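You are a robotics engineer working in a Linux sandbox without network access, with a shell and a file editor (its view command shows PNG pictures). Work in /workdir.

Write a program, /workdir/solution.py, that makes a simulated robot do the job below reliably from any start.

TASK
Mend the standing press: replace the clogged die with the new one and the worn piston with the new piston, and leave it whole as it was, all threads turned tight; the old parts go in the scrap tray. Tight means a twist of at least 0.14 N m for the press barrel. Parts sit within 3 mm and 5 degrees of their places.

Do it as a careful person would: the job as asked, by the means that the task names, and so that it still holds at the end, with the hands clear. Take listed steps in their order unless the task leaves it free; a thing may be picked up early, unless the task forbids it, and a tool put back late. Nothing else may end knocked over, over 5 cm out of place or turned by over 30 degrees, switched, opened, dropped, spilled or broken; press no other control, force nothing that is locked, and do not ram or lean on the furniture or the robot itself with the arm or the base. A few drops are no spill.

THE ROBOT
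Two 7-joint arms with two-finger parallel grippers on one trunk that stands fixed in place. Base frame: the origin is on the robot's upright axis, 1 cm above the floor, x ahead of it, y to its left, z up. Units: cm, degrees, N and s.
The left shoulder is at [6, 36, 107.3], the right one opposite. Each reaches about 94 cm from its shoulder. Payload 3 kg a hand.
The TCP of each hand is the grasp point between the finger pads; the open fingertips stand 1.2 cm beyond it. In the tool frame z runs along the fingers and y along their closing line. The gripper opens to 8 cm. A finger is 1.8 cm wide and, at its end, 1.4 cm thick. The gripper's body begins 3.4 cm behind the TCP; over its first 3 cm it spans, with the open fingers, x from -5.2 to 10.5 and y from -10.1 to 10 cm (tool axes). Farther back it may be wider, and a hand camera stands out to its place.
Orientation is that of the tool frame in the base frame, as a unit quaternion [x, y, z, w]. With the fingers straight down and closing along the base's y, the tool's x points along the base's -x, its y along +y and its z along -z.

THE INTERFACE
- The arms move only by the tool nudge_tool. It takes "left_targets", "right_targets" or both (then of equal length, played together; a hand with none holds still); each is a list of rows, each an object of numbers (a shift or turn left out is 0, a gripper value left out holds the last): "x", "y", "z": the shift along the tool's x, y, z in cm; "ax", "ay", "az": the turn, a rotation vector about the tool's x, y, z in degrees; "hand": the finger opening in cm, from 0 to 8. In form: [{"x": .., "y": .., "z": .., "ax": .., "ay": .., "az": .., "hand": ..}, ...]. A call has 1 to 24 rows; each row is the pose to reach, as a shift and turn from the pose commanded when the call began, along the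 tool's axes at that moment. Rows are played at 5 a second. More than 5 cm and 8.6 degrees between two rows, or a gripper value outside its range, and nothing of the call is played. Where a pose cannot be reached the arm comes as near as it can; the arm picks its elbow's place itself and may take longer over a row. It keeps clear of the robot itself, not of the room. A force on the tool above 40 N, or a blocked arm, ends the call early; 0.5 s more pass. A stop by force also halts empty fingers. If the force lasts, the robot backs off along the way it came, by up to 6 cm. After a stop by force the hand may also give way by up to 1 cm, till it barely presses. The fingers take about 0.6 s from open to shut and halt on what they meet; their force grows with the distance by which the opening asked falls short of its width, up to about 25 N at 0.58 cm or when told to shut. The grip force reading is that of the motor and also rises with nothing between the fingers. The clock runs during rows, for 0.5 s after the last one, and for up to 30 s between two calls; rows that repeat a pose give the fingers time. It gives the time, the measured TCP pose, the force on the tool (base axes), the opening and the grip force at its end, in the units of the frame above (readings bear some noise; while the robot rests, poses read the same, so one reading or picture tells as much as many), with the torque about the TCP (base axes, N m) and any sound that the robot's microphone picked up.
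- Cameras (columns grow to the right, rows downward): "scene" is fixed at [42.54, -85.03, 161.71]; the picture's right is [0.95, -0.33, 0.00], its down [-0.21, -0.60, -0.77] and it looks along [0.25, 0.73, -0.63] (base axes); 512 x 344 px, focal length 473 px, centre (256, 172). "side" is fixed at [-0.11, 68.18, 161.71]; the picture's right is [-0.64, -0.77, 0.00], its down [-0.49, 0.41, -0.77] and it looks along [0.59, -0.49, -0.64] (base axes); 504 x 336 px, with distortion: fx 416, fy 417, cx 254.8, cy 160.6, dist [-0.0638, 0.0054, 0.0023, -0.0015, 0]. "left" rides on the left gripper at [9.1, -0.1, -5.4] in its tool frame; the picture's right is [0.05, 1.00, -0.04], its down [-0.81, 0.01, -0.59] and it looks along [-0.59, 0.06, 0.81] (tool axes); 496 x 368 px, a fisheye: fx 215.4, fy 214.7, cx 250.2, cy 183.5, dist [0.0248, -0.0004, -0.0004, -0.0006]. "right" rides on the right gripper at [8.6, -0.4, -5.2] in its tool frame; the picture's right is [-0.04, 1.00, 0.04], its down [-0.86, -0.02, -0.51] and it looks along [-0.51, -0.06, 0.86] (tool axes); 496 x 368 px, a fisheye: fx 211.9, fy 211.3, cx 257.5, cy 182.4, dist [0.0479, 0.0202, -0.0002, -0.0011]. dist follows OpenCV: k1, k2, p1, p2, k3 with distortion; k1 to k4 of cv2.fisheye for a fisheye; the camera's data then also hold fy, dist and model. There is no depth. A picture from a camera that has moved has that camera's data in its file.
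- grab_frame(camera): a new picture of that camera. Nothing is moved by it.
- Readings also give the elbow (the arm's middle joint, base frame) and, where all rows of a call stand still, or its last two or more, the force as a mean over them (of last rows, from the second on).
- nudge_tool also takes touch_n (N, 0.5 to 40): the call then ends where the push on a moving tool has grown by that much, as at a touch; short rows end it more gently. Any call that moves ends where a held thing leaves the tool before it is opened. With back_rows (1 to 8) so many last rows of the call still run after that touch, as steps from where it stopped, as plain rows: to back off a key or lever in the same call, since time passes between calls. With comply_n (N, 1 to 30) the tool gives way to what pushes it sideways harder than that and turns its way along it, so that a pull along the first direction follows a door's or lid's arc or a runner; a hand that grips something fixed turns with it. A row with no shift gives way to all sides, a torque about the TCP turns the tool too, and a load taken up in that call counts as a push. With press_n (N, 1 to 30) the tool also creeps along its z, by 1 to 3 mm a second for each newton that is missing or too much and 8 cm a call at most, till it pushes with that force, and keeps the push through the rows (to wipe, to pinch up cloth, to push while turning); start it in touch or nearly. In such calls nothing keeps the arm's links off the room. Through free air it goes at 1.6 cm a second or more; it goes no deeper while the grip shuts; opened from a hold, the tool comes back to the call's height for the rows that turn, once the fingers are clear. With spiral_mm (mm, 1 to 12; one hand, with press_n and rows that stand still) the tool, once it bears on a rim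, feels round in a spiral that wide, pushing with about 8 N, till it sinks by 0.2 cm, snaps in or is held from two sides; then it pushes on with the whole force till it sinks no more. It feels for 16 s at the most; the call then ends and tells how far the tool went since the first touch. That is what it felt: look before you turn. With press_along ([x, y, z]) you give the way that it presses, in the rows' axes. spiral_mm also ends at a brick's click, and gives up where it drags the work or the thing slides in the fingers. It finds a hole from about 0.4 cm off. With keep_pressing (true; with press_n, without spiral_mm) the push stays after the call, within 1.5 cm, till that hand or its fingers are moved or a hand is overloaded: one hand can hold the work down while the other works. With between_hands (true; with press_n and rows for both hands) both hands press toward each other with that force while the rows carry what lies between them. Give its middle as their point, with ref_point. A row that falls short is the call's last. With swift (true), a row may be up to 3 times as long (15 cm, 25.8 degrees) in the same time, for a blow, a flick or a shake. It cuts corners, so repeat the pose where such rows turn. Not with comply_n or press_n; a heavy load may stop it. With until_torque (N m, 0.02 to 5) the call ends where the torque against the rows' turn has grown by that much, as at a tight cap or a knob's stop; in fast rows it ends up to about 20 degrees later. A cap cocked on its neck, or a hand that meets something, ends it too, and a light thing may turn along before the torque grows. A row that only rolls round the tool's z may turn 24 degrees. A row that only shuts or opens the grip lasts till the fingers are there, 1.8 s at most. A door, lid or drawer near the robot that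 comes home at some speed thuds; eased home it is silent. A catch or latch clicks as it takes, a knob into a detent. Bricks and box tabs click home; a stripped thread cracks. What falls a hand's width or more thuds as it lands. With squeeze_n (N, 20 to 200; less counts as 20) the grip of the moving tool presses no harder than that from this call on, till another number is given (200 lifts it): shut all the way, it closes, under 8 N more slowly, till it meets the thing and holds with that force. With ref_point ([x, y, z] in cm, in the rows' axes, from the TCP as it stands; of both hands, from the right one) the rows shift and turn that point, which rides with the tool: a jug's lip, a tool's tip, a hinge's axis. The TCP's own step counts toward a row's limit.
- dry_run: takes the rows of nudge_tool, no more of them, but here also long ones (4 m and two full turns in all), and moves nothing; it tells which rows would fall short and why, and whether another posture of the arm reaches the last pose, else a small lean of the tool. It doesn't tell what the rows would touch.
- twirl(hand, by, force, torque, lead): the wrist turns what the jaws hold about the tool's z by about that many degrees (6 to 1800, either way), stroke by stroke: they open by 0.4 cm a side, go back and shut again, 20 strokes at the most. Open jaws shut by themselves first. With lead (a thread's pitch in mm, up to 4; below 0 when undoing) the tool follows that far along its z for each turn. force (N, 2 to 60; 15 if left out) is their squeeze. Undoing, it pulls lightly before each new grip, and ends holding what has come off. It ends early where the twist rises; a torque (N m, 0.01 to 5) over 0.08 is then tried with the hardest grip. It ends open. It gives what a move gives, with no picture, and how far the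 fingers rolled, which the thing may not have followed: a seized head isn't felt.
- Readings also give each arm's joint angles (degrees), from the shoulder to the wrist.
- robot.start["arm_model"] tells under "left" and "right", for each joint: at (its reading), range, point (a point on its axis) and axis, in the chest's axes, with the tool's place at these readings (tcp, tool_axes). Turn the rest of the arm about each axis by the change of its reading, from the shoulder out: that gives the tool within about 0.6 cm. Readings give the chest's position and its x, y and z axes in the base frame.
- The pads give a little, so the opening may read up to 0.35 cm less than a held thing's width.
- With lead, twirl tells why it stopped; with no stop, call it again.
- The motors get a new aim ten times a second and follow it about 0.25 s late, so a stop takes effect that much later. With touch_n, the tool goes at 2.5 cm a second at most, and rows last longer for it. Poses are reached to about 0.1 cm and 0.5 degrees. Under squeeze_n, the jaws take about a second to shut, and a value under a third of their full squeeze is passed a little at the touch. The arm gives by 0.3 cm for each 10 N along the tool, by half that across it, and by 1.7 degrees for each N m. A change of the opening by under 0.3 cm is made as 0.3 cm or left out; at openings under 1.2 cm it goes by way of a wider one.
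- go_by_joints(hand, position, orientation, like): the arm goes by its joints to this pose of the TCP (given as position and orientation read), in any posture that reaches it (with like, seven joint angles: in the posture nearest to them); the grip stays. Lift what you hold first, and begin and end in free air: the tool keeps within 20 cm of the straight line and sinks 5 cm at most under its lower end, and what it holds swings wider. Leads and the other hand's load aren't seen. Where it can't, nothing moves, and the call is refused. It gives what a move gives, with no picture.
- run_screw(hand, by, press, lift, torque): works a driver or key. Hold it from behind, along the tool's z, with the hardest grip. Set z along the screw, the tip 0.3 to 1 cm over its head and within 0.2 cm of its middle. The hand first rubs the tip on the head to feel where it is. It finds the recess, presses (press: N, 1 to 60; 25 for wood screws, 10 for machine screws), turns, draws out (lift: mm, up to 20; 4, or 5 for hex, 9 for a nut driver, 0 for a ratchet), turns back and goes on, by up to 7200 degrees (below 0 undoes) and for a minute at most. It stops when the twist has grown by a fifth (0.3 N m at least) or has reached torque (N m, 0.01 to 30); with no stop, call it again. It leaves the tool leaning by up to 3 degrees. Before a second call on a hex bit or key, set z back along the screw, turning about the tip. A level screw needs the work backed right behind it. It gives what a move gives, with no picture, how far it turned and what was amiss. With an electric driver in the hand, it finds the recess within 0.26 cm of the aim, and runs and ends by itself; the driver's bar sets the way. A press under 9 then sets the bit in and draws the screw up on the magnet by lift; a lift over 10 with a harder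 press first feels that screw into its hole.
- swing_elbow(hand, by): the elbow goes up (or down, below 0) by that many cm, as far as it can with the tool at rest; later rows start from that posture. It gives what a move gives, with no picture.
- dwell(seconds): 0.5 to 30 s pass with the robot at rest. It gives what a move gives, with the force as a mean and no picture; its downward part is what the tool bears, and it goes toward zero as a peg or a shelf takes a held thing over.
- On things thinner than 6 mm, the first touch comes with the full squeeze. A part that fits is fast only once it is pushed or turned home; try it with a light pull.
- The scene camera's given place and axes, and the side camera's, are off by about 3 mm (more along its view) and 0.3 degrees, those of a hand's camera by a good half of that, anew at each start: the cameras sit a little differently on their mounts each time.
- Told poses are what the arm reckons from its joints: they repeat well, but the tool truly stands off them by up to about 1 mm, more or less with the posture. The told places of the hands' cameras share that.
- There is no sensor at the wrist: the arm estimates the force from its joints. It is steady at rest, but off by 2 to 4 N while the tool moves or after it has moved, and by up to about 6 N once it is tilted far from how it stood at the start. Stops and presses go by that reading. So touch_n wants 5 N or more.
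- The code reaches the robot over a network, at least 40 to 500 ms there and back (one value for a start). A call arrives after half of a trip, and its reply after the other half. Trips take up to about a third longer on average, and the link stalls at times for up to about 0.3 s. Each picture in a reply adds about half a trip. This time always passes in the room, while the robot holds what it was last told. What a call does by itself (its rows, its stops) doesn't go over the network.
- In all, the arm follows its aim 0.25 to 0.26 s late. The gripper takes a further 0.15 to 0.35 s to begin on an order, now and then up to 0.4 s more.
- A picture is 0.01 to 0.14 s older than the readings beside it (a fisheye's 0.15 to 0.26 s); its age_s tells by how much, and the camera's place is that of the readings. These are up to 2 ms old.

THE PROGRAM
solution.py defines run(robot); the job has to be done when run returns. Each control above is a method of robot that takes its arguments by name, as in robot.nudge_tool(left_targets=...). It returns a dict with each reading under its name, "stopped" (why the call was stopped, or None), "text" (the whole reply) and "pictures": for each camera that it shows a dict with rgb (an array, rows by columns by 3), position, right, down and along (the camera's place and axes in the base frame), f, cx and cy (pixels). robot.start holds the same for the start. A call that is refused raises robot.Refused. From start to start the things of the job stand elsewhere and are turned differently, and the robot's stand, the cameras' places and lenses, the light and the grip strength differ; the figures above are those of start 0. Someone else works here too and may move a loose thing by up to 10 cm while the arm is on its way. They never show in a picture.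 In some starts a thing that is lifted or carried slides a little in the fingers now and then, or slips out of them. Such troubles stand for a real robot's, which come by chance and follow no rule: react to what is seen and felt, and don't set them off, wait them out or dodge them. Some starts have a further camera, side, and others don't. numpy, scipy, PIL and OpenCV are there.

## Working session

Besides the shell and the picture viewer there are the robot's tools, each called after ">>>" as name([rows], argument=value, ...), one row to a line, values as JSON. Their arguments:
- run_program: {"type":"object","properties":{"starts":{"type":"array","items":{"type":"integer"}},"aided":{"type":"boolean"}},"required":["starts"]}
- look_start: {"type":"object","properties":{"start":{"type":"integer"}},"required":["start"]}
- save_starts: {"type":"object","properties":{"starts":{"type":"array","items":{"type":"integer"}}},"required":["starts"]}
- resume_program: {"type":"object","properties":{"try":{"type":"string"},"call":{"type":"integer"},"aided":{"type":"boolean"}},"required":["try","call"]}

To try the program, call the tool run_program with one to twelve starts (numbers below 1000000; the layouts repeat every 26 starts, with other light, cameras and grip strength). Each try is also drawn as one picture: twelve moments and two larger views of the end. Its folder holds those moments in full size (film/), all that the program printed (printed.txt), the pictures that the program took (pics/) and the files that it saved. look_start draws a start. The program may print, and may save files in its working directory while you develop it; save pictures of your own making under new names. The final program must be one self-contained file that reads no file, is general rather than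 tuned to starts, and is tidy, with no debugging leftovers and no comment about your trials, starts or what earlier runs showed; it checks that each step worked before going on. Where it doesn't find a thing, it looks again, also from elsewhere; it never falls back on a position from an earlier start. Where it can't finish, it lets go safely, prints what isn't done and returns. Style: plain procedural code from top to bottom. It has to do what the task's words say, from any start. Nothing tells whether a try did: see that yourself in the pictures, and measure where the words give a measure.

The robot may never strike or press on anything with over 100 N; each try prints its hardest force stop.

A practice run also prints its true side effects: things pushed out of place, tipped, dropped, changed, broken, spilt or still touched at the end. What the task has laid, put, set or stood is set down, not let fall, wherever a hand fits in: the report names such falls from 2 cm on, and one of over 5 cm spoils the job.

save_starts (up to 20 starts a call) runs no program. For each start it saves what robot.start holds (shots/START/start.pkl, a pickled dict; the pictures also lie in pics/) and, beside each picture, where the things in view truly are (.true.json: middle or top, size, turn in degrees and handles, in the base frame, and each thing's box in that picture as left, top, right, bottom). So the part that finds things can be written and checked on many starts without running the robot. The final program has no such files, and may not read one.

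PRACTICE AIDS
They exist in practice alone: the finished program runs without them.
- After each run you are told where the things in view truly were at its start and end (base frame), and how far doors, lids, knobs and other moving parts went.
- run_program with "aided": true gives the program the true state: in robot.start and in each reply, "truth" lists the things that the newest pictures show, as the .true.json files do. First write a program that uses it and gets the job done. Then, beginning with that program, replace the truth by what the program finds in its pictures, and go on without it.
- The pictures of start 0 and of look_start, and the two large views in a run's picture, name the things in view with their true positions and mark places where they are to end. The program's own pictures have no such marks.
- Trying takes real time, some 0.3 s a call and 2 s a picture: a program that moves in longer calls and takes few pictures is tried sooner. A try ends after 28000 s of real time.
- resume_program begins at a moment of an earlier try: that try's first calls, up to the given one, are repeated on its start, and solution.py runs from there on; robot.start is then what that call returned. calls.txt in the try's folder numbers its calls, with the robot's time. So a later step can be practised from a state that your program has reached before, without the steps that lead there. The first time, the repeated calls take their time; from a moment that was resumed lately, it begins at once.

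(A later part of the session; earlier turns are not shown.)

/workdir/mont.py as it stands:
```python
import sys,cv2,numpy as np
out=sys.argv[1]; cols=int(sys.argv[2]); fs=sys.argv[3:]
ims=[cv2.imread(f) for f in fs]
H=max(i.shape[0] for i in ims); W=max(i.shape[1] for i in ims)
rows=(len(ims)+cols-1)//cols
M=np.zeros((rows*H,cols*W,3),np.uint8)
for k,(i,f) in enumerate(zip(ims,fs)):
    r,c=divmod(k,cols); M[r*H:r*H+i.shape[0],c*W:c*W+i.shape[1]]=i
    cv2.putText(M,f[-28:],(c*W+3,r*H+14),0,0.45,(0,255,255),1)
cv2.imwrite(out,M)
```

View /workdir/v/a.png

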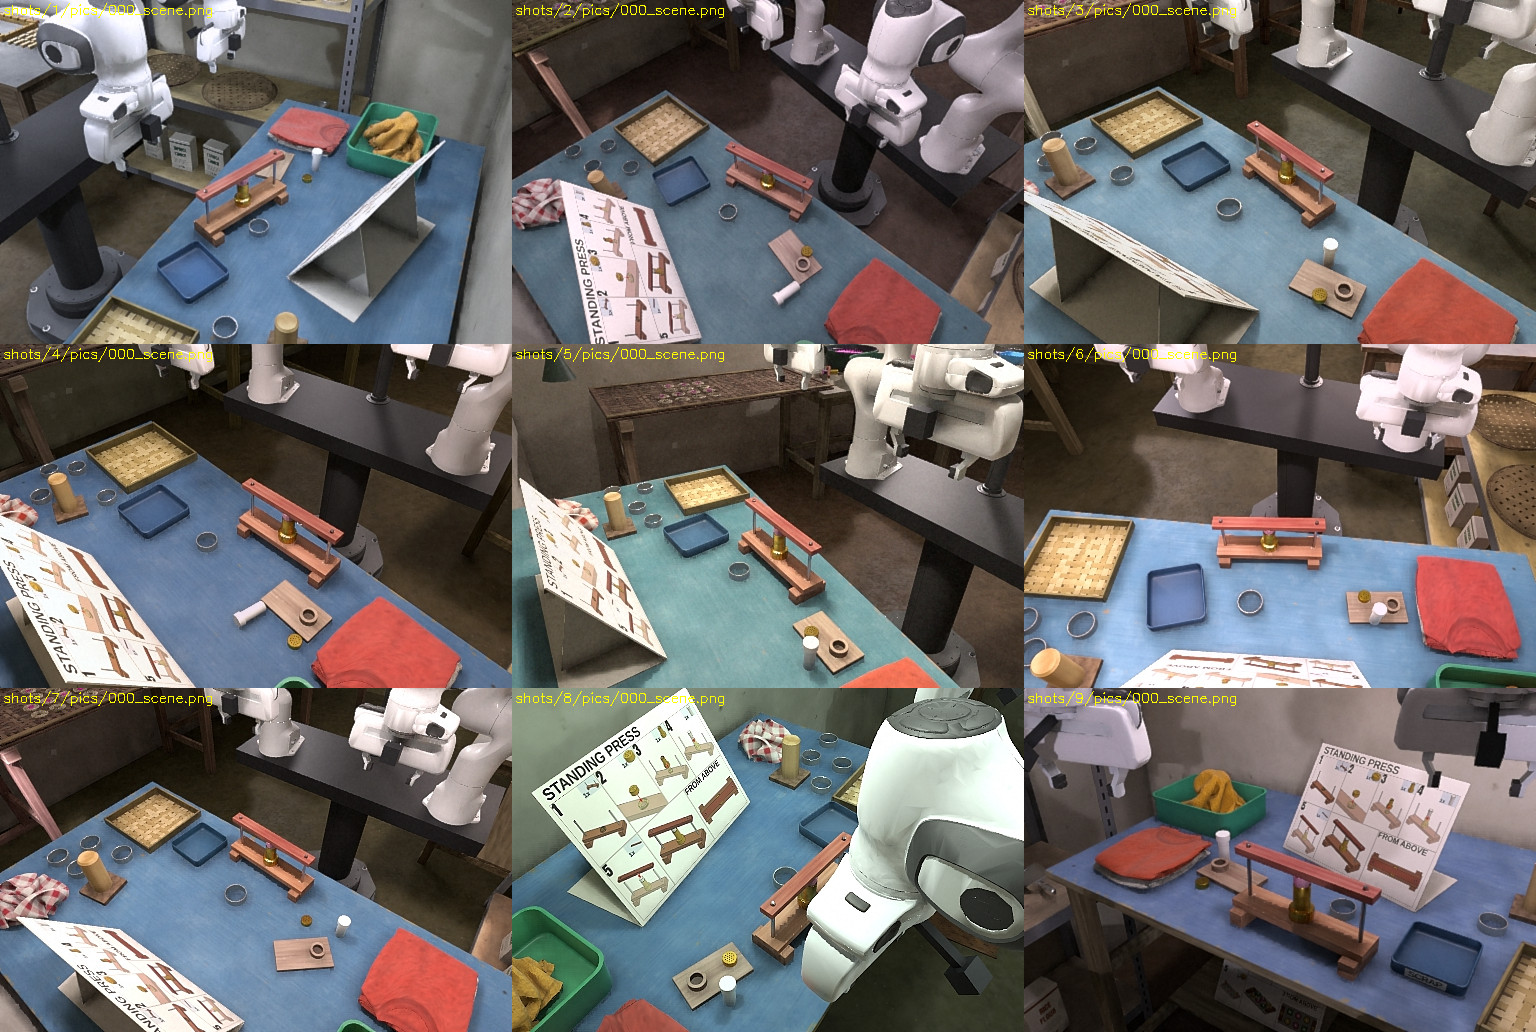

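View /workdir/v/b.png

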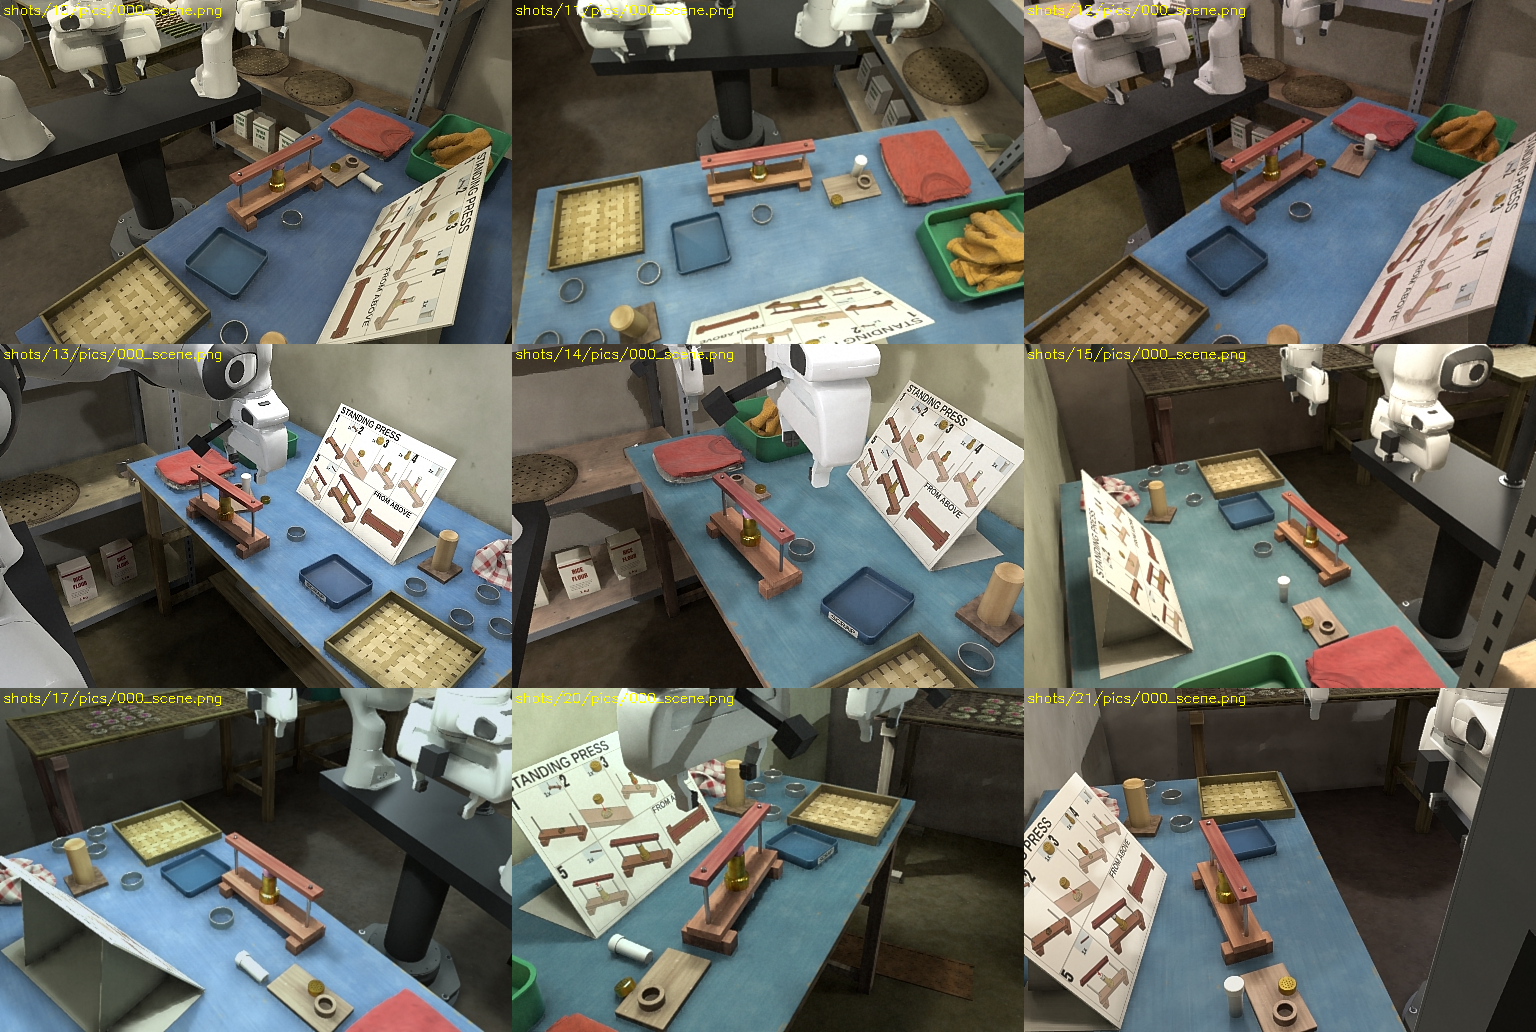

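```bash
cd /workdir; mkdir -p dev; cat > dev/lib0.py <<'E'
import numpy as np, cv2, pickle
from scipy.spatial.transform import Rotation as Rot
S = {}
def take(r):
    S['r'] = r
    return r
def pose(h):
    r = S['r']
    return np.array(r[h+'_position'], float), Rot.from_quat(r[h+'_orientation']).as_matrix()
def down(yaw=0.0, lean=0.0, roll=0.0):
    # yaw: way the camera looks (0 = +x); lean>0: fingers point outward along that way
    return (Rot.from_euler('ZYX', [yaw, -lean, roll], degrees=True)*Rot.from_quat([0,1,0,0])).as_matrix()
def rows_to(h, way, step=4.0, turn=8.0, hand=None, hold=0):
    p0, R0 = pose(h)
    rows = []; pa, Ra = p0, R0
    for p, R in way:
        p = np.array(p, float)
        rv = Rot.from_matrix(Ra.T@R).as_rotvec()
        n = int(max(1, np.ceil(np.linalg.norm(p-pa)/step), np.ceil(np.degrees(np.linalg.norm(rv))/turn)))
        for k in range(1, n+1):
            rows.append((pa+(p-pa)*k/n, Ra@Rot.from_rotvec(rv*k/n).as_matrix()))
        pa, Ra = p, R
    rows += [rows[-1]]*hold
    return rows
def rel(h, rows, hand=None):
    p0, R0 = pose(h); out = []
    for p, R in rows:
        d = R0.T@(p-p0); a = Rot.from_matrix(R0.T@R).as_rotvec(degrees=True)
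        row = dict(x=float(d[0]), y=float(d[1]), z=float(d[2]), ax=float(a[0]), ay=float(a[1]), az=float(a[2]))
        if hand is not None: row['hand'] = float(hand)
        out.append(row)
    return out
def move(h, p, R=None, step=4.0, turn=8.0, hand=None, hold=0, **kw):
    if R is None: R = pose(h)[1]
    rows = rows_to(h, [(p, R)], step, turn, hold=hold)
    for i in range(0, len(rows), 20):
        r = take(S['robot'].nudge_tool(**{h+'_targets': rel(h, rows[i:i+20], hand)}, **kw))
        if r['stopped']: break
    pm, Rm = pose(h)
    print('move', h, np.round(p,2), 'err', np.round(pm-p,2), np.round(Rot.from_matrix(Rm@R.T).as_rotvec(degrees=True),2), 'F', r[h+'_force'], r[h+'_moment'], 'w', r[h+'_gripper_width'], r[h+'_finger_force'], 't', r['clock'], r['stopped'], list(r['pictures']))
    return r
def grip(h, w, n=2, **kw):
    r = take(S['robot'].nudge_tool(**{h+'_targets': [dict(hand=float(w))]*n}, **kw))
    print('grip', h, w, pose(h)[0], 'F', r[h+'_force'], r[h+'_moment'], 'w', r[h+'_gripper_width'], r[h+'_finger_force'], 't', r['clock'], r['stopped'])
    return r
def show(r, tag=''):
    print('-----', tag); print(r['text']); print([k for k in r])
    return r
def snap(c, name):
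    r = S['robot'].grab_frame(camera=c)
    p = r['pictures'][c]
    cv2.imwrite(name+'.png', p['rgb'][:,:,::-1])
    pickle.dump(dict(pic=p, truth=r.get('truth'), state={k:v for k,v in S['r'].items() if k not in ('pictures',)}), open(name+'.pkl','wb'))
    for t in r.get('truth') or []:
        if 'centre' in t: S.setdefault('T',{})[t['name']] = t
    return r
def init(robot):
    S['robot'] = robot; take(robot.start); S['T'] = {}
    for t in robot.start.get('truth') or []:
        if 'centre' in t: S['T'][t['name']] = t
E
cat > dev/e1.py <<'E'
def run(robot):
    init(robot); T = S['T']
    print(robot.start['truth'])
    c = np.array(T['press stand']['centre']); yaw = T['press stand']['yaw']+90
    d = np.array(T['new die']['centre']); p = np.array(T['new piston']['centre'])
    move('right', [45,-30,110], down(0))
    show(move('left', d+[-3,0,16], down(0)))
    show(snap('left','a0'))
    move('left', d+[0,0,6], down(0)); snap('left','a1')
    move('left', d+[0,0,12], down(0))
    move('left', p+[0,0,16], down(0)); snap('left','a2')
    move('left', c+[-6,0,22], down(yaw)); snap('left','a3')
    move('left', c+[0,0,12], down(yaw)); snap('left','a4')
    move('left', c+[-8,0,12], down(yaw,10)); 
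    move('left', c+[-7,0,5], down(yaw,20)); snap('left','a5')
    move('left', c+[-8,0,14], down(yaw,0)); 
    move('left', c+[6,0,18], down(yaw,-15)); snap('left','a6')
    snap('scene','a7'); snap('side','a8')
E
cat dev/lib0.py dev/e1.py > solution.py
```

```text
(no output)
```

>>> run_program(starts=[0], aided=true)

```text
start 0: the program ran to its end; ended at 18 s after 20 calls; force stops 0; side effects: none; picture: runs/003_start0/film.png
truly, at the start (base frame, cm): press stand middle [66.0, 9.6, 80.5], turned -87.0 degrees; new die middle [80.2, 30.3, 74.9], turned -109.0 degrees; new piston middle [67.2, 27.4, 76.4], turned -162.0 degrees; press bar middle [66.0, 9.6, 86.7], turned -87.0 degrees; press barrel middle [66.0, 9.6, 80.8], turned -87.0 degrees; worn piston middle [66.0, 9.6, 82.7], turned -87.0 degrees; scrap tray top [71.0, -13.9, 73.5], turned -90.0 degrees; scrap tray middle [71.0, -13.9, 74.6], turned -90.0 degrees; metal ring mould middle [77.0, 6.4, 74.0], turned -95.0 degrees
truly, at the end (base frame, cm): press stand middle [66.0, 9.6, 80.5], turned -87.0 degrees; new die middle [80.2, 30.3, 74.9], turned -109.0 degrees; new piston middle [67.2, 27.4, 76.4], turned -162.0 degrees; press bar middle [66.0, 9.6, 86.7], turned -87.0 degrees; press barrel middle [66.0, 9.6, 80.8], turned -87.0 degrees; worn piston middle [66.0, 9.6, 82.7], turned -87.0 degrees; scrap tray top [71.0, -13.9, 73.5], turned -90.0 degrees; metal ring mould middle [77.0, 6.4, 74.0], turned -95.0 degrees; spares block middle [76.3, 31.9, 74.4], turned -88.0 degrees; scrap tray middle [71.0, -13.9, 74.6], turned -90.0 degrees; metal ring mould middle [90.2, -20.0, 74.0], turned -152.0 degrees; leaflet middle [113.4, 6.2, 86.3], turned -85.0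 degrees
8.0 0.0 t 4.2 None []
----- 
clock: 4.2
left_position: [77.22, 30.23, 90.96]
left_orientation: [0.0, 1.0, 0.0, -0.001]
left_force: [0.9, 1.3, -0.2]
left_moment: [-0.07, 0.16, -0.13]
left_gripper_width: 8.0
left_finger_force: 0.0
left_joint angles: [2.3, 39.1, 2.9, 85.3, -2.2, 55.7, 5.8]
left_elbow: [32.28, 34.5, 126.61]
right_position: [44.99, -30.03, 109.99]
right_orientation: [0.0, 1.0, 0.0, 0.0]
right_force: [0.7, 0.3, -0.4]
right_moment: [-0.03, 0.09, 0.0]
right_gripper_width: 8.0
right_finger_force: 0.0
right_joint angles: [14.9, -28.5, -5.5, 142.8, -2.9, 65.6, 11.2]
right_elbow: [-1.41, -38.82, 139.0]
left joints allow a turn about the tool's z of: [240.0, -130.0]
chest position: [0.02, 0.01, 107.3]
chest axes: [[1.0, -0.0001, -0.0001], [0.0001, 1.0, -0.0001], [0.0001, 0.0001, 1.0]]
['stopped', 'text', 'clock', 'left_position', 'left_orientation', 'left_force', 'left_moment', 'left_gripper_width', 'left_finger_force', 'left_joint angles', 'left_elbow', 'right_position', 'right_orientation', 'right_force', 'right_moment', 'right_gripper_width', 'right_finger_force', 'right_joint angles', 'right_elbow', "left joints allow a turn about the tool's z of", 'chest position', 'chest axes', 'truth', 'pictures']
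----- 
taken
['stopped', 'text', 'taken', 'truth', 'pictures']
move left [80.2 30.3 80.9] err [ 0.05 -0.04  0.01] [0.   0.11 0.  ] F [-0.9, -0.9, 0.9] [0.18, -0.11, 0.1] w 8.0 0.1 t 5.7 None []
move left [80.2 30.3 86.9] err [-0.05  0.03  0.02] [ 0.   -0.34  0.  ] F [-0.7, -1.4, -0.4] [0.21, -0.03, -0.04] w 8.0 0.0 t 6.9 None []
move left [67.2 27.4 92.4] err [-0.03  0.03  0.04] [ 0.   -0.34  0.  ] F [2.0, 0.4, -1.1] [0.05, 0.15, -0.13] w 8.0 0.0 t 8.5 None []
move left [ 60.    9.6 102.5] err [ 0.07 -0.01  0.04] [ 0.1   0.46 -0.14] F [1.1, -0.1, 0.5] [0.0, 0.13, -0.08] w 8.0 0.1 t 10.5 None []
move left [66.   9.6 92.5] err [ 0.05 -0.01  0.06] [-0.23  0.11 -0.25] F [-2.1, 0.1, -0.6] [-0.06, -0.17, -0.01] w 8.0 0.0 t 11.8 None []
move left [58.   9.6 92.5] err [-0.01  0.05 -0.14] [ 0.06 -0.32  0.34] F [1.2, -0.4, -0.3] [0.04, 0.07, 0.04] w 8.0 0.1 t 13.2 None []
move left [59.   9.6 85.5] err [-0.06 -0.09  0.02] [ 0.18  0.08 -0.06] F [1.0, -0.2, 0.1] [0.13, 0.2, 0.05] w 8.0 0.1 t 14.5 None []
move left [58.   9.6 94.5] err [0.04 0.1  0.03] [-0.23 -0.12 -0.14] F [0.9, -0.8, -0.3] [0.14, 0.04, 0.0] w 8.0 0.1 t 15.9 None []
move left [72.   9.6 98.5] err [-0.01 -0.02 -0.11] [0.06 0.06 0.11] F [-0.9, -0.1, 0.8] [0.01, 0.03, -0.13] w 8.0 0.0 t 17.5 None []
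```

```bash
cd /workdir; ls runs/* runs/003_start0/*; cat runs/003_start0/calls.txt | cut -c1-200; cd runs/003_start0; python3 ../../mont.py ../../v/a.png 3 a0.png a1.png a2.png a3.png a4.png a5.png a6.png a7.png a8.png
```

```text
runs/003_start0/a0.pkl
runs/003_start0/a0.png
runs/003_start0/a1.pkl
runs/003_start0/a1.png
runs/003_start0/a2.pkl
runs/003_start0/a2.png
runs/003_start0/a3.pkl
runs/003_start0/a3.png
runs/003_start0/a4.pkl
runs/003_start0/a4.png
runs/003_start0/a5.pkl
runs/003_start0/a5.png
runs/003_start0/a6.pkl
runs/003_start0/a6.png
runs/003_start0/a7.pkl
runs/003_start0/a7.png
runs/003_start0/a8.pkl
runs/003_start0/a8.png
runs/003_start0/calls.txt
runs/003_start0/film.png
runs/003_start0/printed.txt
runs/003_start0/solution.py

runs/003_start0:
a0.pkl
a0.png
a1.pkl
a1.png
a2.pkl
a2.png
a3.pkl
a3.png
a4.pkl
a4.png
a5.pkl
a5.png
a6.pkl
a6.png
a7.pkl
a7.png
a8.pkl
a8.png
calls.txt
film
film.png
pics
printed.txt
solution.py

runs/003_start0/film:
00_0s.png
01_0s.png
02_6s.png
03_6s.png
04_12s.png
05_12s.png
06_18s.png
07_18s.png
08_18s.png
09_18s.png
10_18s.png
11_18s.png

runs/003_start0/pics:
000_left.json
000_left.png
000_right.json
000_right.png
000_scene.json
000_scene.png
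000_side.json
000_side.png
003_left.json
003_left.png
006_left.json
006_left.png
009_left.json
009_left.png
011_left.json
011_left.png
014_left.json
014_left.png
017_left.json
017_left.png
021_left.json
021_left.png
022_scene.json
022_scene.png
023_side.json
023_side.png
1 1.6 s nudge_tool
2 4.2 s nudge_tool
3 4.3 s grab_frame
4 5.7 s nudge_tool
5 5.8 s grab_frame
6 6.9 s nudge_tool
7 8.5 s nudge_tool
8 8.6 s grab_frame
9 10.5 s nudge_tool
10 10.6 s grab_frame
11 11.8 s nudge_tool
12 12.0 s grab_frame
13 13.2 s nudge_tool
14 14.5 s nudge_tool
15 14.6 s grab_frame
16 15.9 s nudge_tool
17 17.5 s nudge_tool
18 17.6 s grab_frame
19 17.8 s grab_frame
20 18.0 s grab_frame
```

View /workdir/v/a.png

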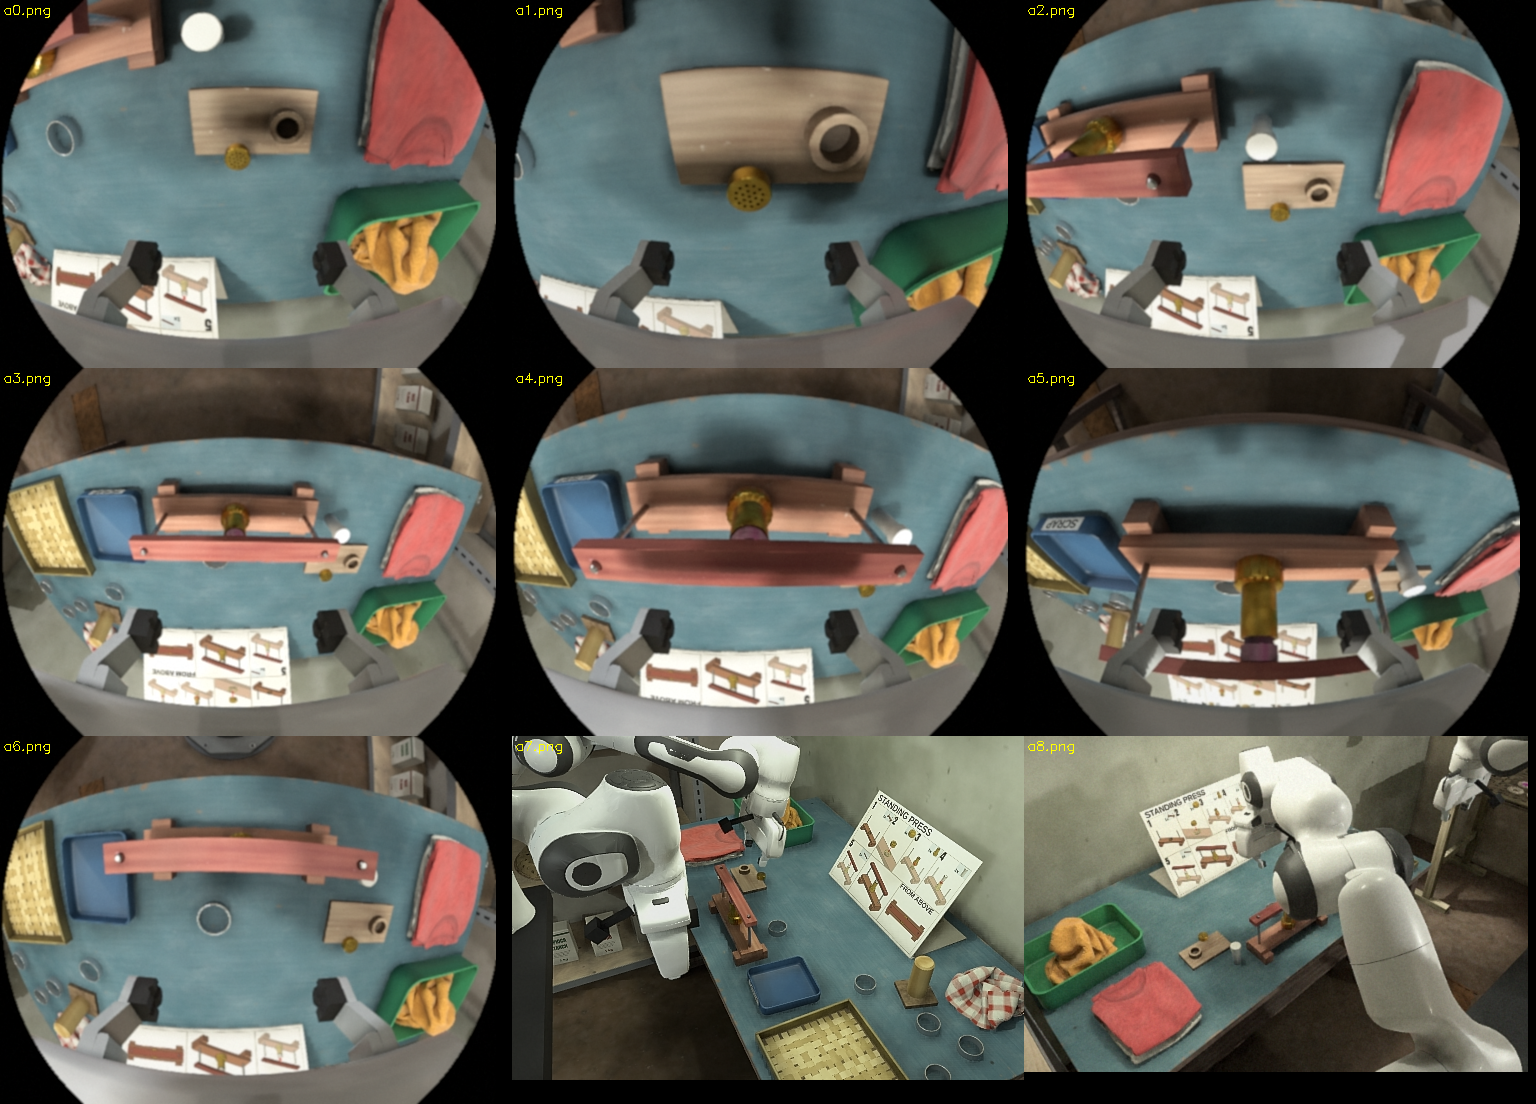

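```bash
cd /workdir; cat > dev/e2.py <<'E'
def run(robot):
    init(robot); T = S['T']
    c = np.array(T['press stand']['centre']); yaw = T['press stand']['yaw']+90
    z0 = T['press stand']['foot_top_z'][0]
    bar = np.array(T['press bar']['centre']); tray = np.array(T['scrap tray']['centre'])
    P = lambda z: np.array([c[0], c[1], z])
    move('right', [45,-30,105], down(0))
    move('left', P(100), down(yaw-90), hand=5); snap('left','b0')
    move('left', P(bar[2]+3), down(yaw-90)); snap('left','b1')
    move('left', P(bar[2]), down(yaw-90), step=1)
    grip('left', 0, 3); snap('left','b2')
    move('left', P(bar[2]+4), down(yaw-90), step=0.5, touch_n=15); snap('left','b3')
    move('right', [62,-8,98], down(yaw+60)); snap('right','b4')
    move('right', [45,-30,105], down(0))
    move('left', [60,55,95], down(yaw-90))
    show(move('left', [66,55,84], down(yaw-90)))
    show(move('left', [66,55,75], down(yaw-90), step=0.5, touch_n=6))
    grip('left', 5, 3)
    move('left', [66,55,95], down(yaw-90)); snap('left','b5')
    move('left', P(95), down(yaw)); snap('left','b6')
    move('left', P(91)+[9,0,0], down(yaw)); snap('left','b7')
    move('left', P(91), down(yaw))
    move('left', P(86.0), down(yaw), step=1, touch_n=8)
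    grip('left', 0, 3); snap('left','b8')
    move('left', P(94), down(yaw), step=0.5, touch_n=30); snap('left','b9')
    move('left', [tray[0]-2,tray[1]+4,96], down(yaw-30))
    move('left', [tray[0]-2,tray[1]+4,83], down(yaw-30))
    move('left', [tray[0]-2,tray[1]+4,79], down(yaw-30), step=0.4, touch_n=6)
    grip('left', 5, 3)
    move('left', [tray[0]-2,tray[1]+4,95], down(yaw-30))
    move('left', P(90)+[9,0,0], down(yaw)); snap('left','c0')
    move('left', P(90), down(yaw)); snap('left','c1')
    move('left', P(90), down(yaw-90)); snap('left','c2')
    show(move('left', P(84.0), down(yaw-90), step=0.5, touch_n=8)); snap('left','c3'); snap('scene','c4'); snap('side','c5')
    print(T)
E
cat dev/lib0.py dev/e2.py > solution.py
```

```text
(no output)
```

>>> run_program(starts=[0], aided=true)

```text
start 0: the program ran to its end; ended at 63 s after 44 calls; force stops 1, the hardest at 40 N; side effects: none; picture: runs/004_start0/film.png
truly, at the start (base frame, cm): press stand middle [66.0, 9.6, 80.5], turned -87.0 degrees; new die middle [80.2, 30.3, 74.9], turned -109.0 degrees; new piston middle [67.2, 27.4, 76.4], turned -162.0 degrees; press bar middle [66.0, 9.6, 86.7], turned -87.0 degrees; press barrel middle [66.0, 9.6, 80.8], turned -87.0 degrees; worn piston middle [66.0, 9.6, 82.7], turned -87.0 degrees; scrap tray top [71.0, -13.9, 73.5], turned -90.0 degrees; scrap tray middle [71.0, -13.9, 74.6], turned -90.0 degrees; metal ring mould middle [77.0, 6.4, 74.0], turned -95.0 degrees
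truly, at the end (base frame, cm): press stand middle [66.0, 9.6, 80.5], turned -87.0 degrees; new die middle [80.2, 30.3, 74.9], turned -109.0 degrees; new piston middle [67.2, 27.4, 76.4], turned -162.0 degrees; press bar middle [66.0, 55.0, 77.9], turned -88.0 degrees; press barrel middle [66.0, 9.6, 80.8], turned -87.0 degrees; worn piston middle [69.0, -9.7, 76.9], turned -112.0 degrees; scrap tray top [71.0, -13.9, 73.5], turned -90.0 degrees; metal ring mould middle [77.0, 6.4, 74.0], turned -95.0 degrees; scrap tray middle [71.0, -13.9, 74.6], turned -90.0 degrees; spares block middle [76.3, 31.9, 74.4], turned -88.0 degrees; metal ring mould middle [90.2, -20.0, 74.0], turned -152.0 degrees; square tray middle [73.0, -36.6, 74.4], turned -85.0 degrees
.0, 'tilt': 0, 'foot_top_z': [73.0, 88.0]}, 'new die': {'name': 'new die', 'centre': [80.2, 30.3, 74.9], 'size': [2.9, 2.9, 1.4], 'yaw': -109.0, 'tilt': 0, 'foot_top_z': [74.2, 75.6]}, 'new piston': {'name': 'new piston', 'centre': [67.2, 27.4, 76.4], 'size': [2.9, 2.9, 6.8], 'yaw': -162.0, 'tilt': 0, 'foot_top_z': [73.0, 79.8]}, 'press bar': {'name': 'press bar', 'centre': [66.0, 55.0, 77.9], 'size': [26.2, 2.9, 1.4], 'yaw': -88.0, 'tilt': 0, 'foot_top_z': [77.2, 78.6]}, 'press barrel': {'name': 'press barrel', 'centre': [66.0, 9.6, 80.8], 'size': [4.4, 4.4, 6.6], 'yaw': -87.0, 'tilt': 0, 'foot_top_z': [77.5, 84.1]}, 'worn piston': {'name': 'worn piston', 'centre': [69.0, -9.7, 76.9], 'size': [2.9, 2.9, 6.8], 'yaw': -112.0, 'tilt': 0, 'foot_top_z': [73.5, 80.3]}, 'scrap tray': {'name': 'scrap tray', 'centre': [71.0, -13.9, 74.6], 'size': [13.5, 14.9, 3.0], 'yaw': -90.0, 'tilt': 0, 'foot_top_z': [73.0, 76.1]}, 'metal ring mould': {'name': 'metal ring mould', 'centre': [90.2, -20.0, 74.0], 'size': [5.2, 5.2, 1.9],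 'yaw': -152.0, 'tilt': 0, 'foot_top_z': [73.0, 74.9]}, 'spares block': {'name': 'spares block', 'centre': [76.3, 31.9, 74.4], 'size': [13.6, 7.8, 2.7], 'yaw': -88.0, 'tilt': 0, 'foot_top_z': [73.0, 75.8]}, 'square tray': {'name': 'square tray', 'centre': [73.0, -36.6, 74.4], 'size': [24.0, 24.0, 2.8], 'yaw': -85.0, 'tilt': 0, 'foot_top_z': [73.0, 75.8]}, 'folded red t-shirt': {'name': 'folded red t-shirt', 'centre': [68.3, 54.2, 76.2], 'size': [21.5, 24.4, 2.1], 'yaw': -84.0, 'tilt': 0, 'foot_top_z': [75.1, 77.2]}, 'folded white t-shirt': {'name': 'folded white t-shirt', 'centre': [68.0, 54.5, 74.1], 'size': [21.5, 24.4, 2.1], 'yaw': -87.0, 'tilt': 0, 'foot_top_z': [72.9, 75.3]}, 'orange t-shirt': {'name': 'orange t-shirt', 'centre': [95.4, 61.4, 77.0], 'corners': [[92.3, 51.7, 74.5], [104.8, 55.3, 74.1], [98.6, 70.3, 74.4], [84.5, 67.7, 74.4]], 'top_z': 86.0, 'own_corners': [[87.3, 61.4, 73.6], [94.8, 63.5, 73.6], [97.8, 51.9, 73.5], [88.8, 68.3, 73.7]], 'lies_open': 0.17, 'neck': [103.8, 56.6, 73.6]}, 'green washing tub': {'name': 'green washing tub', 'centre': [94.6, 60.5, 76.8], 'size': [29.9, 20.3, 7.5], 'yaw': -85.0, 'tilt': 0, 'foot_top_z': [73.1, 80.5]}, 'leaflet': {'name': 'leaflet', 'centre': [113.4, 6.2, 86.3], 'size': [41.9, 19.2, 26.5], 'yaw': -85.0, 'tilt': 0, 'foot_top_z': [73.0, 99.5]}, 'clogged die': {'name': 'clogged die', 'centre': [66.0, 9.6, 78.6], 'size': [2.9, 2.9, 1.4], 'yaw': -87.0, 'tilt': 0, 'foot_top_z': [77.9, 79.3]}}
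```

```bash
cd /workdir; cd runs/004_start0; grep -E "^(move|grip)" printed.txt | cut -c1-260; grep -n -B3 -A25 "\-----" printed.txt | tail -60 | cut -c1-250 | grep -v -E "right_|chest"; python3 ../../mont.py ../../v/a.png 3 b[0-8].png;  python3 ../../mont.py ../../v/b.png 3 b9.png c[0-4].png
```

```text
move right [ 45 -30 105] err [-0.03 -0.01 -0.03] [ 0.23 -0.11  0.  ] F [-0.6, 0.3, -0.2] [0.01, -0.01, -0.05] w 8.0 0.2 t 1.6 None []
move left [ 66.    9.6 100. ] err [ 0.01 -0.16  0.09] [ 0.   -0.16 -0.25] F [0.2, -0.2, -0.1] [0.21, 0.08, 0.0] w 5.0 0.1 t 4.4 None []
move left [66.   9.6 89.7] err [-0.01  0.06  0.05] [-0.07 -0.25 -0.  ] F [-0.8, -1.6, 1.9] [0.25, -0.13, -0.08] w 5.0 0.0 t 5.8 None []
move left [66.   9.6 86.7] err [-0.02  0.05 -0.06] [ 0.23  0.41 -0.  ] F [1.5, -1.0, 2.0] [0.17, 0.08, -0.05] w 5.0 0.1 t 7.4 None []
grip left 0 [65.99  9.67 86.65] F [1.4, -1.0, 0.7] [0.16, 0.09, -0.04] w 2.92 25.4 t 9.0 None
move left [66.   9.6 90.7] err [-0.01 -0.01 -0.07] [0.15 0.33 0.24] F [-0.1, 0.7, -2.4] [0.0, -0.06, 0.02] w 2.92 25.1 t 11.6 None []
move right [62 -8 98] err [0.04 0.01 0.02] [-0.26 -0.02  0.34] F [-0.3, -0.7, 1.5] [0.04, -0.07, 0.0] w 8.0 0.0 t 14.0 None []
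move right [ 45 -30 105] err [-0.22  0.01 -0.24] [ 0.11 -0.11 -0.46] F [-0.5, -0.1, -1.2] [-0.03, -0.1, -0.09] w 8.0 0.1 t 16.4 None []
move left [60 55 95] err [ 0.16 -0.08  0.  ] [-0.08  0.08 -0.  ] F [0.0, 0.1, 0.2] [-0.07, 0.06, -0.01] w 2.92 24.7 t 19.4 None []
move left [66 55 84] err [ 0.01  0.1  -0.06] [-0.08  0.08  0.08] F [0.3, -0.3, 0.3] [0.12, -0.02, 0.03] w 2.92 24.7 t 20.8 None []
move left [66 55 75] err [-0.03 -0.05  3.12] [ 0.    0.   -0.57] F [-0.8, 0.5, 2.7] [-0.02, -0.04, 0.09] w 2.92 24.4 t 24.3 stopped in row 15 (left hand): the force on the tool passed its limit at 40 N (the readings are from after the stop); the commanded pose
grip left 5 [66.01 54.98 78.16] F [-1.1, 2.1, 3.6] [-0.27, -0.13, 0.06] w 5.0 0.1 t 25.9 None
move left [66 55 95] err [ 0.03  0.   -0.13] [ 0.   -0.16 -0.  ] F [0.9, 1.9, -1.3] [-0.05, 0.13, 0.05] w 5.0 0.0 t 27.5 None []
move left [66.   9.6 95. ] err [0.1  0.03 0.14] [0.11 0.23 0.09] F [0.7, 1.0, 1.1] [-0.14, 0.11, -0.03] w 5.0 0.1 t 30.7 None []
move left [75.   9.6 91. ] err [ 0.02 -0.01 -0.02] [-0.    0.11  0.09] F [-0.7, -0.3, -0.3] [0.05, -0.08, -0.1] w 5.0 0.1 t 32.1 None []
move left [66.   9.6 91. ] err [-0.13  0.02 -0.1 ] [ 0.01 -0.23  0.21] F [0.1, 0.2, 0.9] [0.09, -0.07, -0.07] w 5.0 0.3 t 33.5 None []
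move left [66.   9.6 86. ] err [ 0.06 -0.05  0.03] [ 0.11  0.   -0.36] F [0.4, 0.0, -0.2] [0.11, 0.11, 0.05] w 5.0 0.1 t 36.0 None []
grip left 0 [66.05  9.56 86.03] F [0.3, -0.2, -0.4] [0.12, 0.09, 0.04] w 2.78 24.8 t 37.8 None
move left [66.   9.6 94. ] err [0.   0.02 0.01] [-0.35  0.11 -0.02] F [-0.1, 0.5, 0.0] [0.02, 0.01, -0.02] w 2.78 25.2 t 41.8 None []
move left [69.  -9.9 96. ] err [ 0.07  0.01 -0.09] [0.   0.   0.29] F [1.1, 1.6, 0.0] [-0.03, 0.1, 0.06] w 2.78 24.9 t 43.8 None []
move left [69.  -9.9 83. ] err [-0.01  0.03  0.14] [ 0.08 -0.14 -0.07] F [0.1, -0.6, 0.4] [0.13, -0.01, -0.04] w 2.78 24.8 t 45.2 None []
move left [69.  -9.9 79. ] err [0.01 0.05 1.24] [ 0.    0.   -0.07] F [-1.7, -0.9, -0.5] [-0.02, -0.09, 0.01] w 2.78 25.3 t 47.8 stopped in row 10 (left hand): the force on the tool changed by as much as was asked; the commanded pose now lies on the row's line
grip left 5 [69.02 -9.85 80.24] F [-1.6, -0.9, -1.0] [-0.01, -0.12, 0.02] w 4.98 0.2 t 49.4 None
move left [69.  -9.9 95. ] err [ 0.01 -0.01  0.01] [ 0.    0.   -0.07] F [0.5, 0.1, -0.7] [0.13, 0.01, 0.1] w 4.98 0.1 t 50.8 None []
move left [75.   9.6 90. ] err [-0.02 -0.17 -0.06] [ 0.    0.   -0.25] F [0.6, -0.8, 0.4] [0.06, -0.02, -0.04] w 4.98 0.0 t 53.4 None []
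move left [66.   9.6 90. ] err [0.06 0.06 0.02] [0.   0.   0.21] F [-0.2, 0.2, -1.0] [0.05, -0.07, 0.07] w 4.98 0.0 t 55.5 None []
move left [66.   9.6 90. ] err [-0.08  0.03  0.  ] [-0.16 -0.   -0.08] F [0.0, 1.2, 1.2] [-0.07, 0.0, -0.09] w 4.98 0.0 t 58.8 None []
move left [66.   9.6 84. ] err [-0.01  0.02 -0.03] [-0.16 -0.   -0.08] F [-0.3, 0.6, 0.2] [-0.05, -0.08, 0.11] w 4.98 0.0 t 62.2 None []
29-left joints allow a turn about the tool's z of: [140.0, -260.0]
33-move left [66 55 75] err [-0.03 -0.05  3.12] [ 0.    0.   -0.57] F [-0.8, 0.5, 2.7] [-0.02, -0.04, 0.09] w 2.92 24.4 t 24.3 stopped in row 15 (left hand): the force on the tool passed its limit at 40 N (the readings are from after the stop); the c
34:----- 
35-clock: 24.3
36-left_position: [65.97, 54.95, 78.12]
37-left_orientation: [0.692, 0.722, 0.0, 0.0]
38-left_force: [-0.8, 0.5, 2.7]
39-left_moment: [-0.02, -0.04, 0.09]
40-left_gripper_width: 2.92
41-left_finger_force: 24.4
42-left_joint angles: [-17.1, 39.1, -0.4, 108.0, 0.6, 32.9, -105.4]
43-left_elbow: [31.2, 43.79, 126.58]
52-left joints allow a turn about the tool's z of: [140.0, -260.0]
55-stops so far: 1, the hardest at 40 N
56-stopped in row 15 (left hand): the force on the tool passed its limit at 40 N (the readings are from after the stop); the commanded pose is now the measured one
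58-grip left 5 [66.01 54.98 78.16] F [-1.1, 2.1, 3.6] [-0.27, -0.13, 0.06] w 5.0 0.1 t 25.9 None
59-move left [66 55 95] err [ 0.03  0.   -0.13] [ 0.   -0.16 -0.  ] F [0.9, 1.9, -1.3] [-0.05, 0.13, 0.05] w 5.0 0.0 t 27.5 None []
--
72-move left [66.   9.6 90. ] err [0.06 0.06 0.02] [0.   0.   0.21] F [-0.2, 0.2, -1.0] [0.05, -0.07, 0.07] w 4.98 0.0 t 55.5 None []
73-move left [66.   9.6 90. ] err [-0.08  0.03  0.  ] [-0.16 -0.   -0.08] F [0.0, 1.2, 1.2] [-0.07, 0.0, -0.09] w 4.98 0.0 t 58.8 None []
74-move left [66.   9.6 84. ] err [-0.01  0.02 -0.03] [-0.16 -0.   -0.08] F [-0.3, 0.6, 0.2] [-0.05, -0.08, 0.11] w 4.98 0.0 t 62.2 None []
75:----- 
76-clock: 62.2
77-left_position: [65.99, 9.62, 83.97]
78-left_orientation: [0.689, 0.725, -0.001, 0.001]
79-left_force: [-0.3, 0.6, 0.2]
80-left_moment: [-0.05, -0.08, 0.11]
81-left_gripper_width: 4.98
82-left_finger_force: 0.0
83-left_joint angles: [9.1, 37.1, 16.0, 102.6, -14.2, 42.2, -54.5]
84-left_elbow: [30.69, 29.69, 127.7]
93-left joints allow a turn about the tool's z of: [170.0, -210.0]
96-stops so far: 1, the hardest at 40 N
98-{'press stand': {'name': 'press stand', 'centre': [66.0, 9.6, 80.5], 'size': [26.2, 8.7, 15.0], 'yaw': -87.0, 'tilt': 0, 'foot_top_z': [73.0, 88.0]}, 'new die': {'name': 'new die', 'centre': [80.2, 30.3, 74.9], 'size': [2.9, 2.9, 1.4], 'yaw': -109
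```

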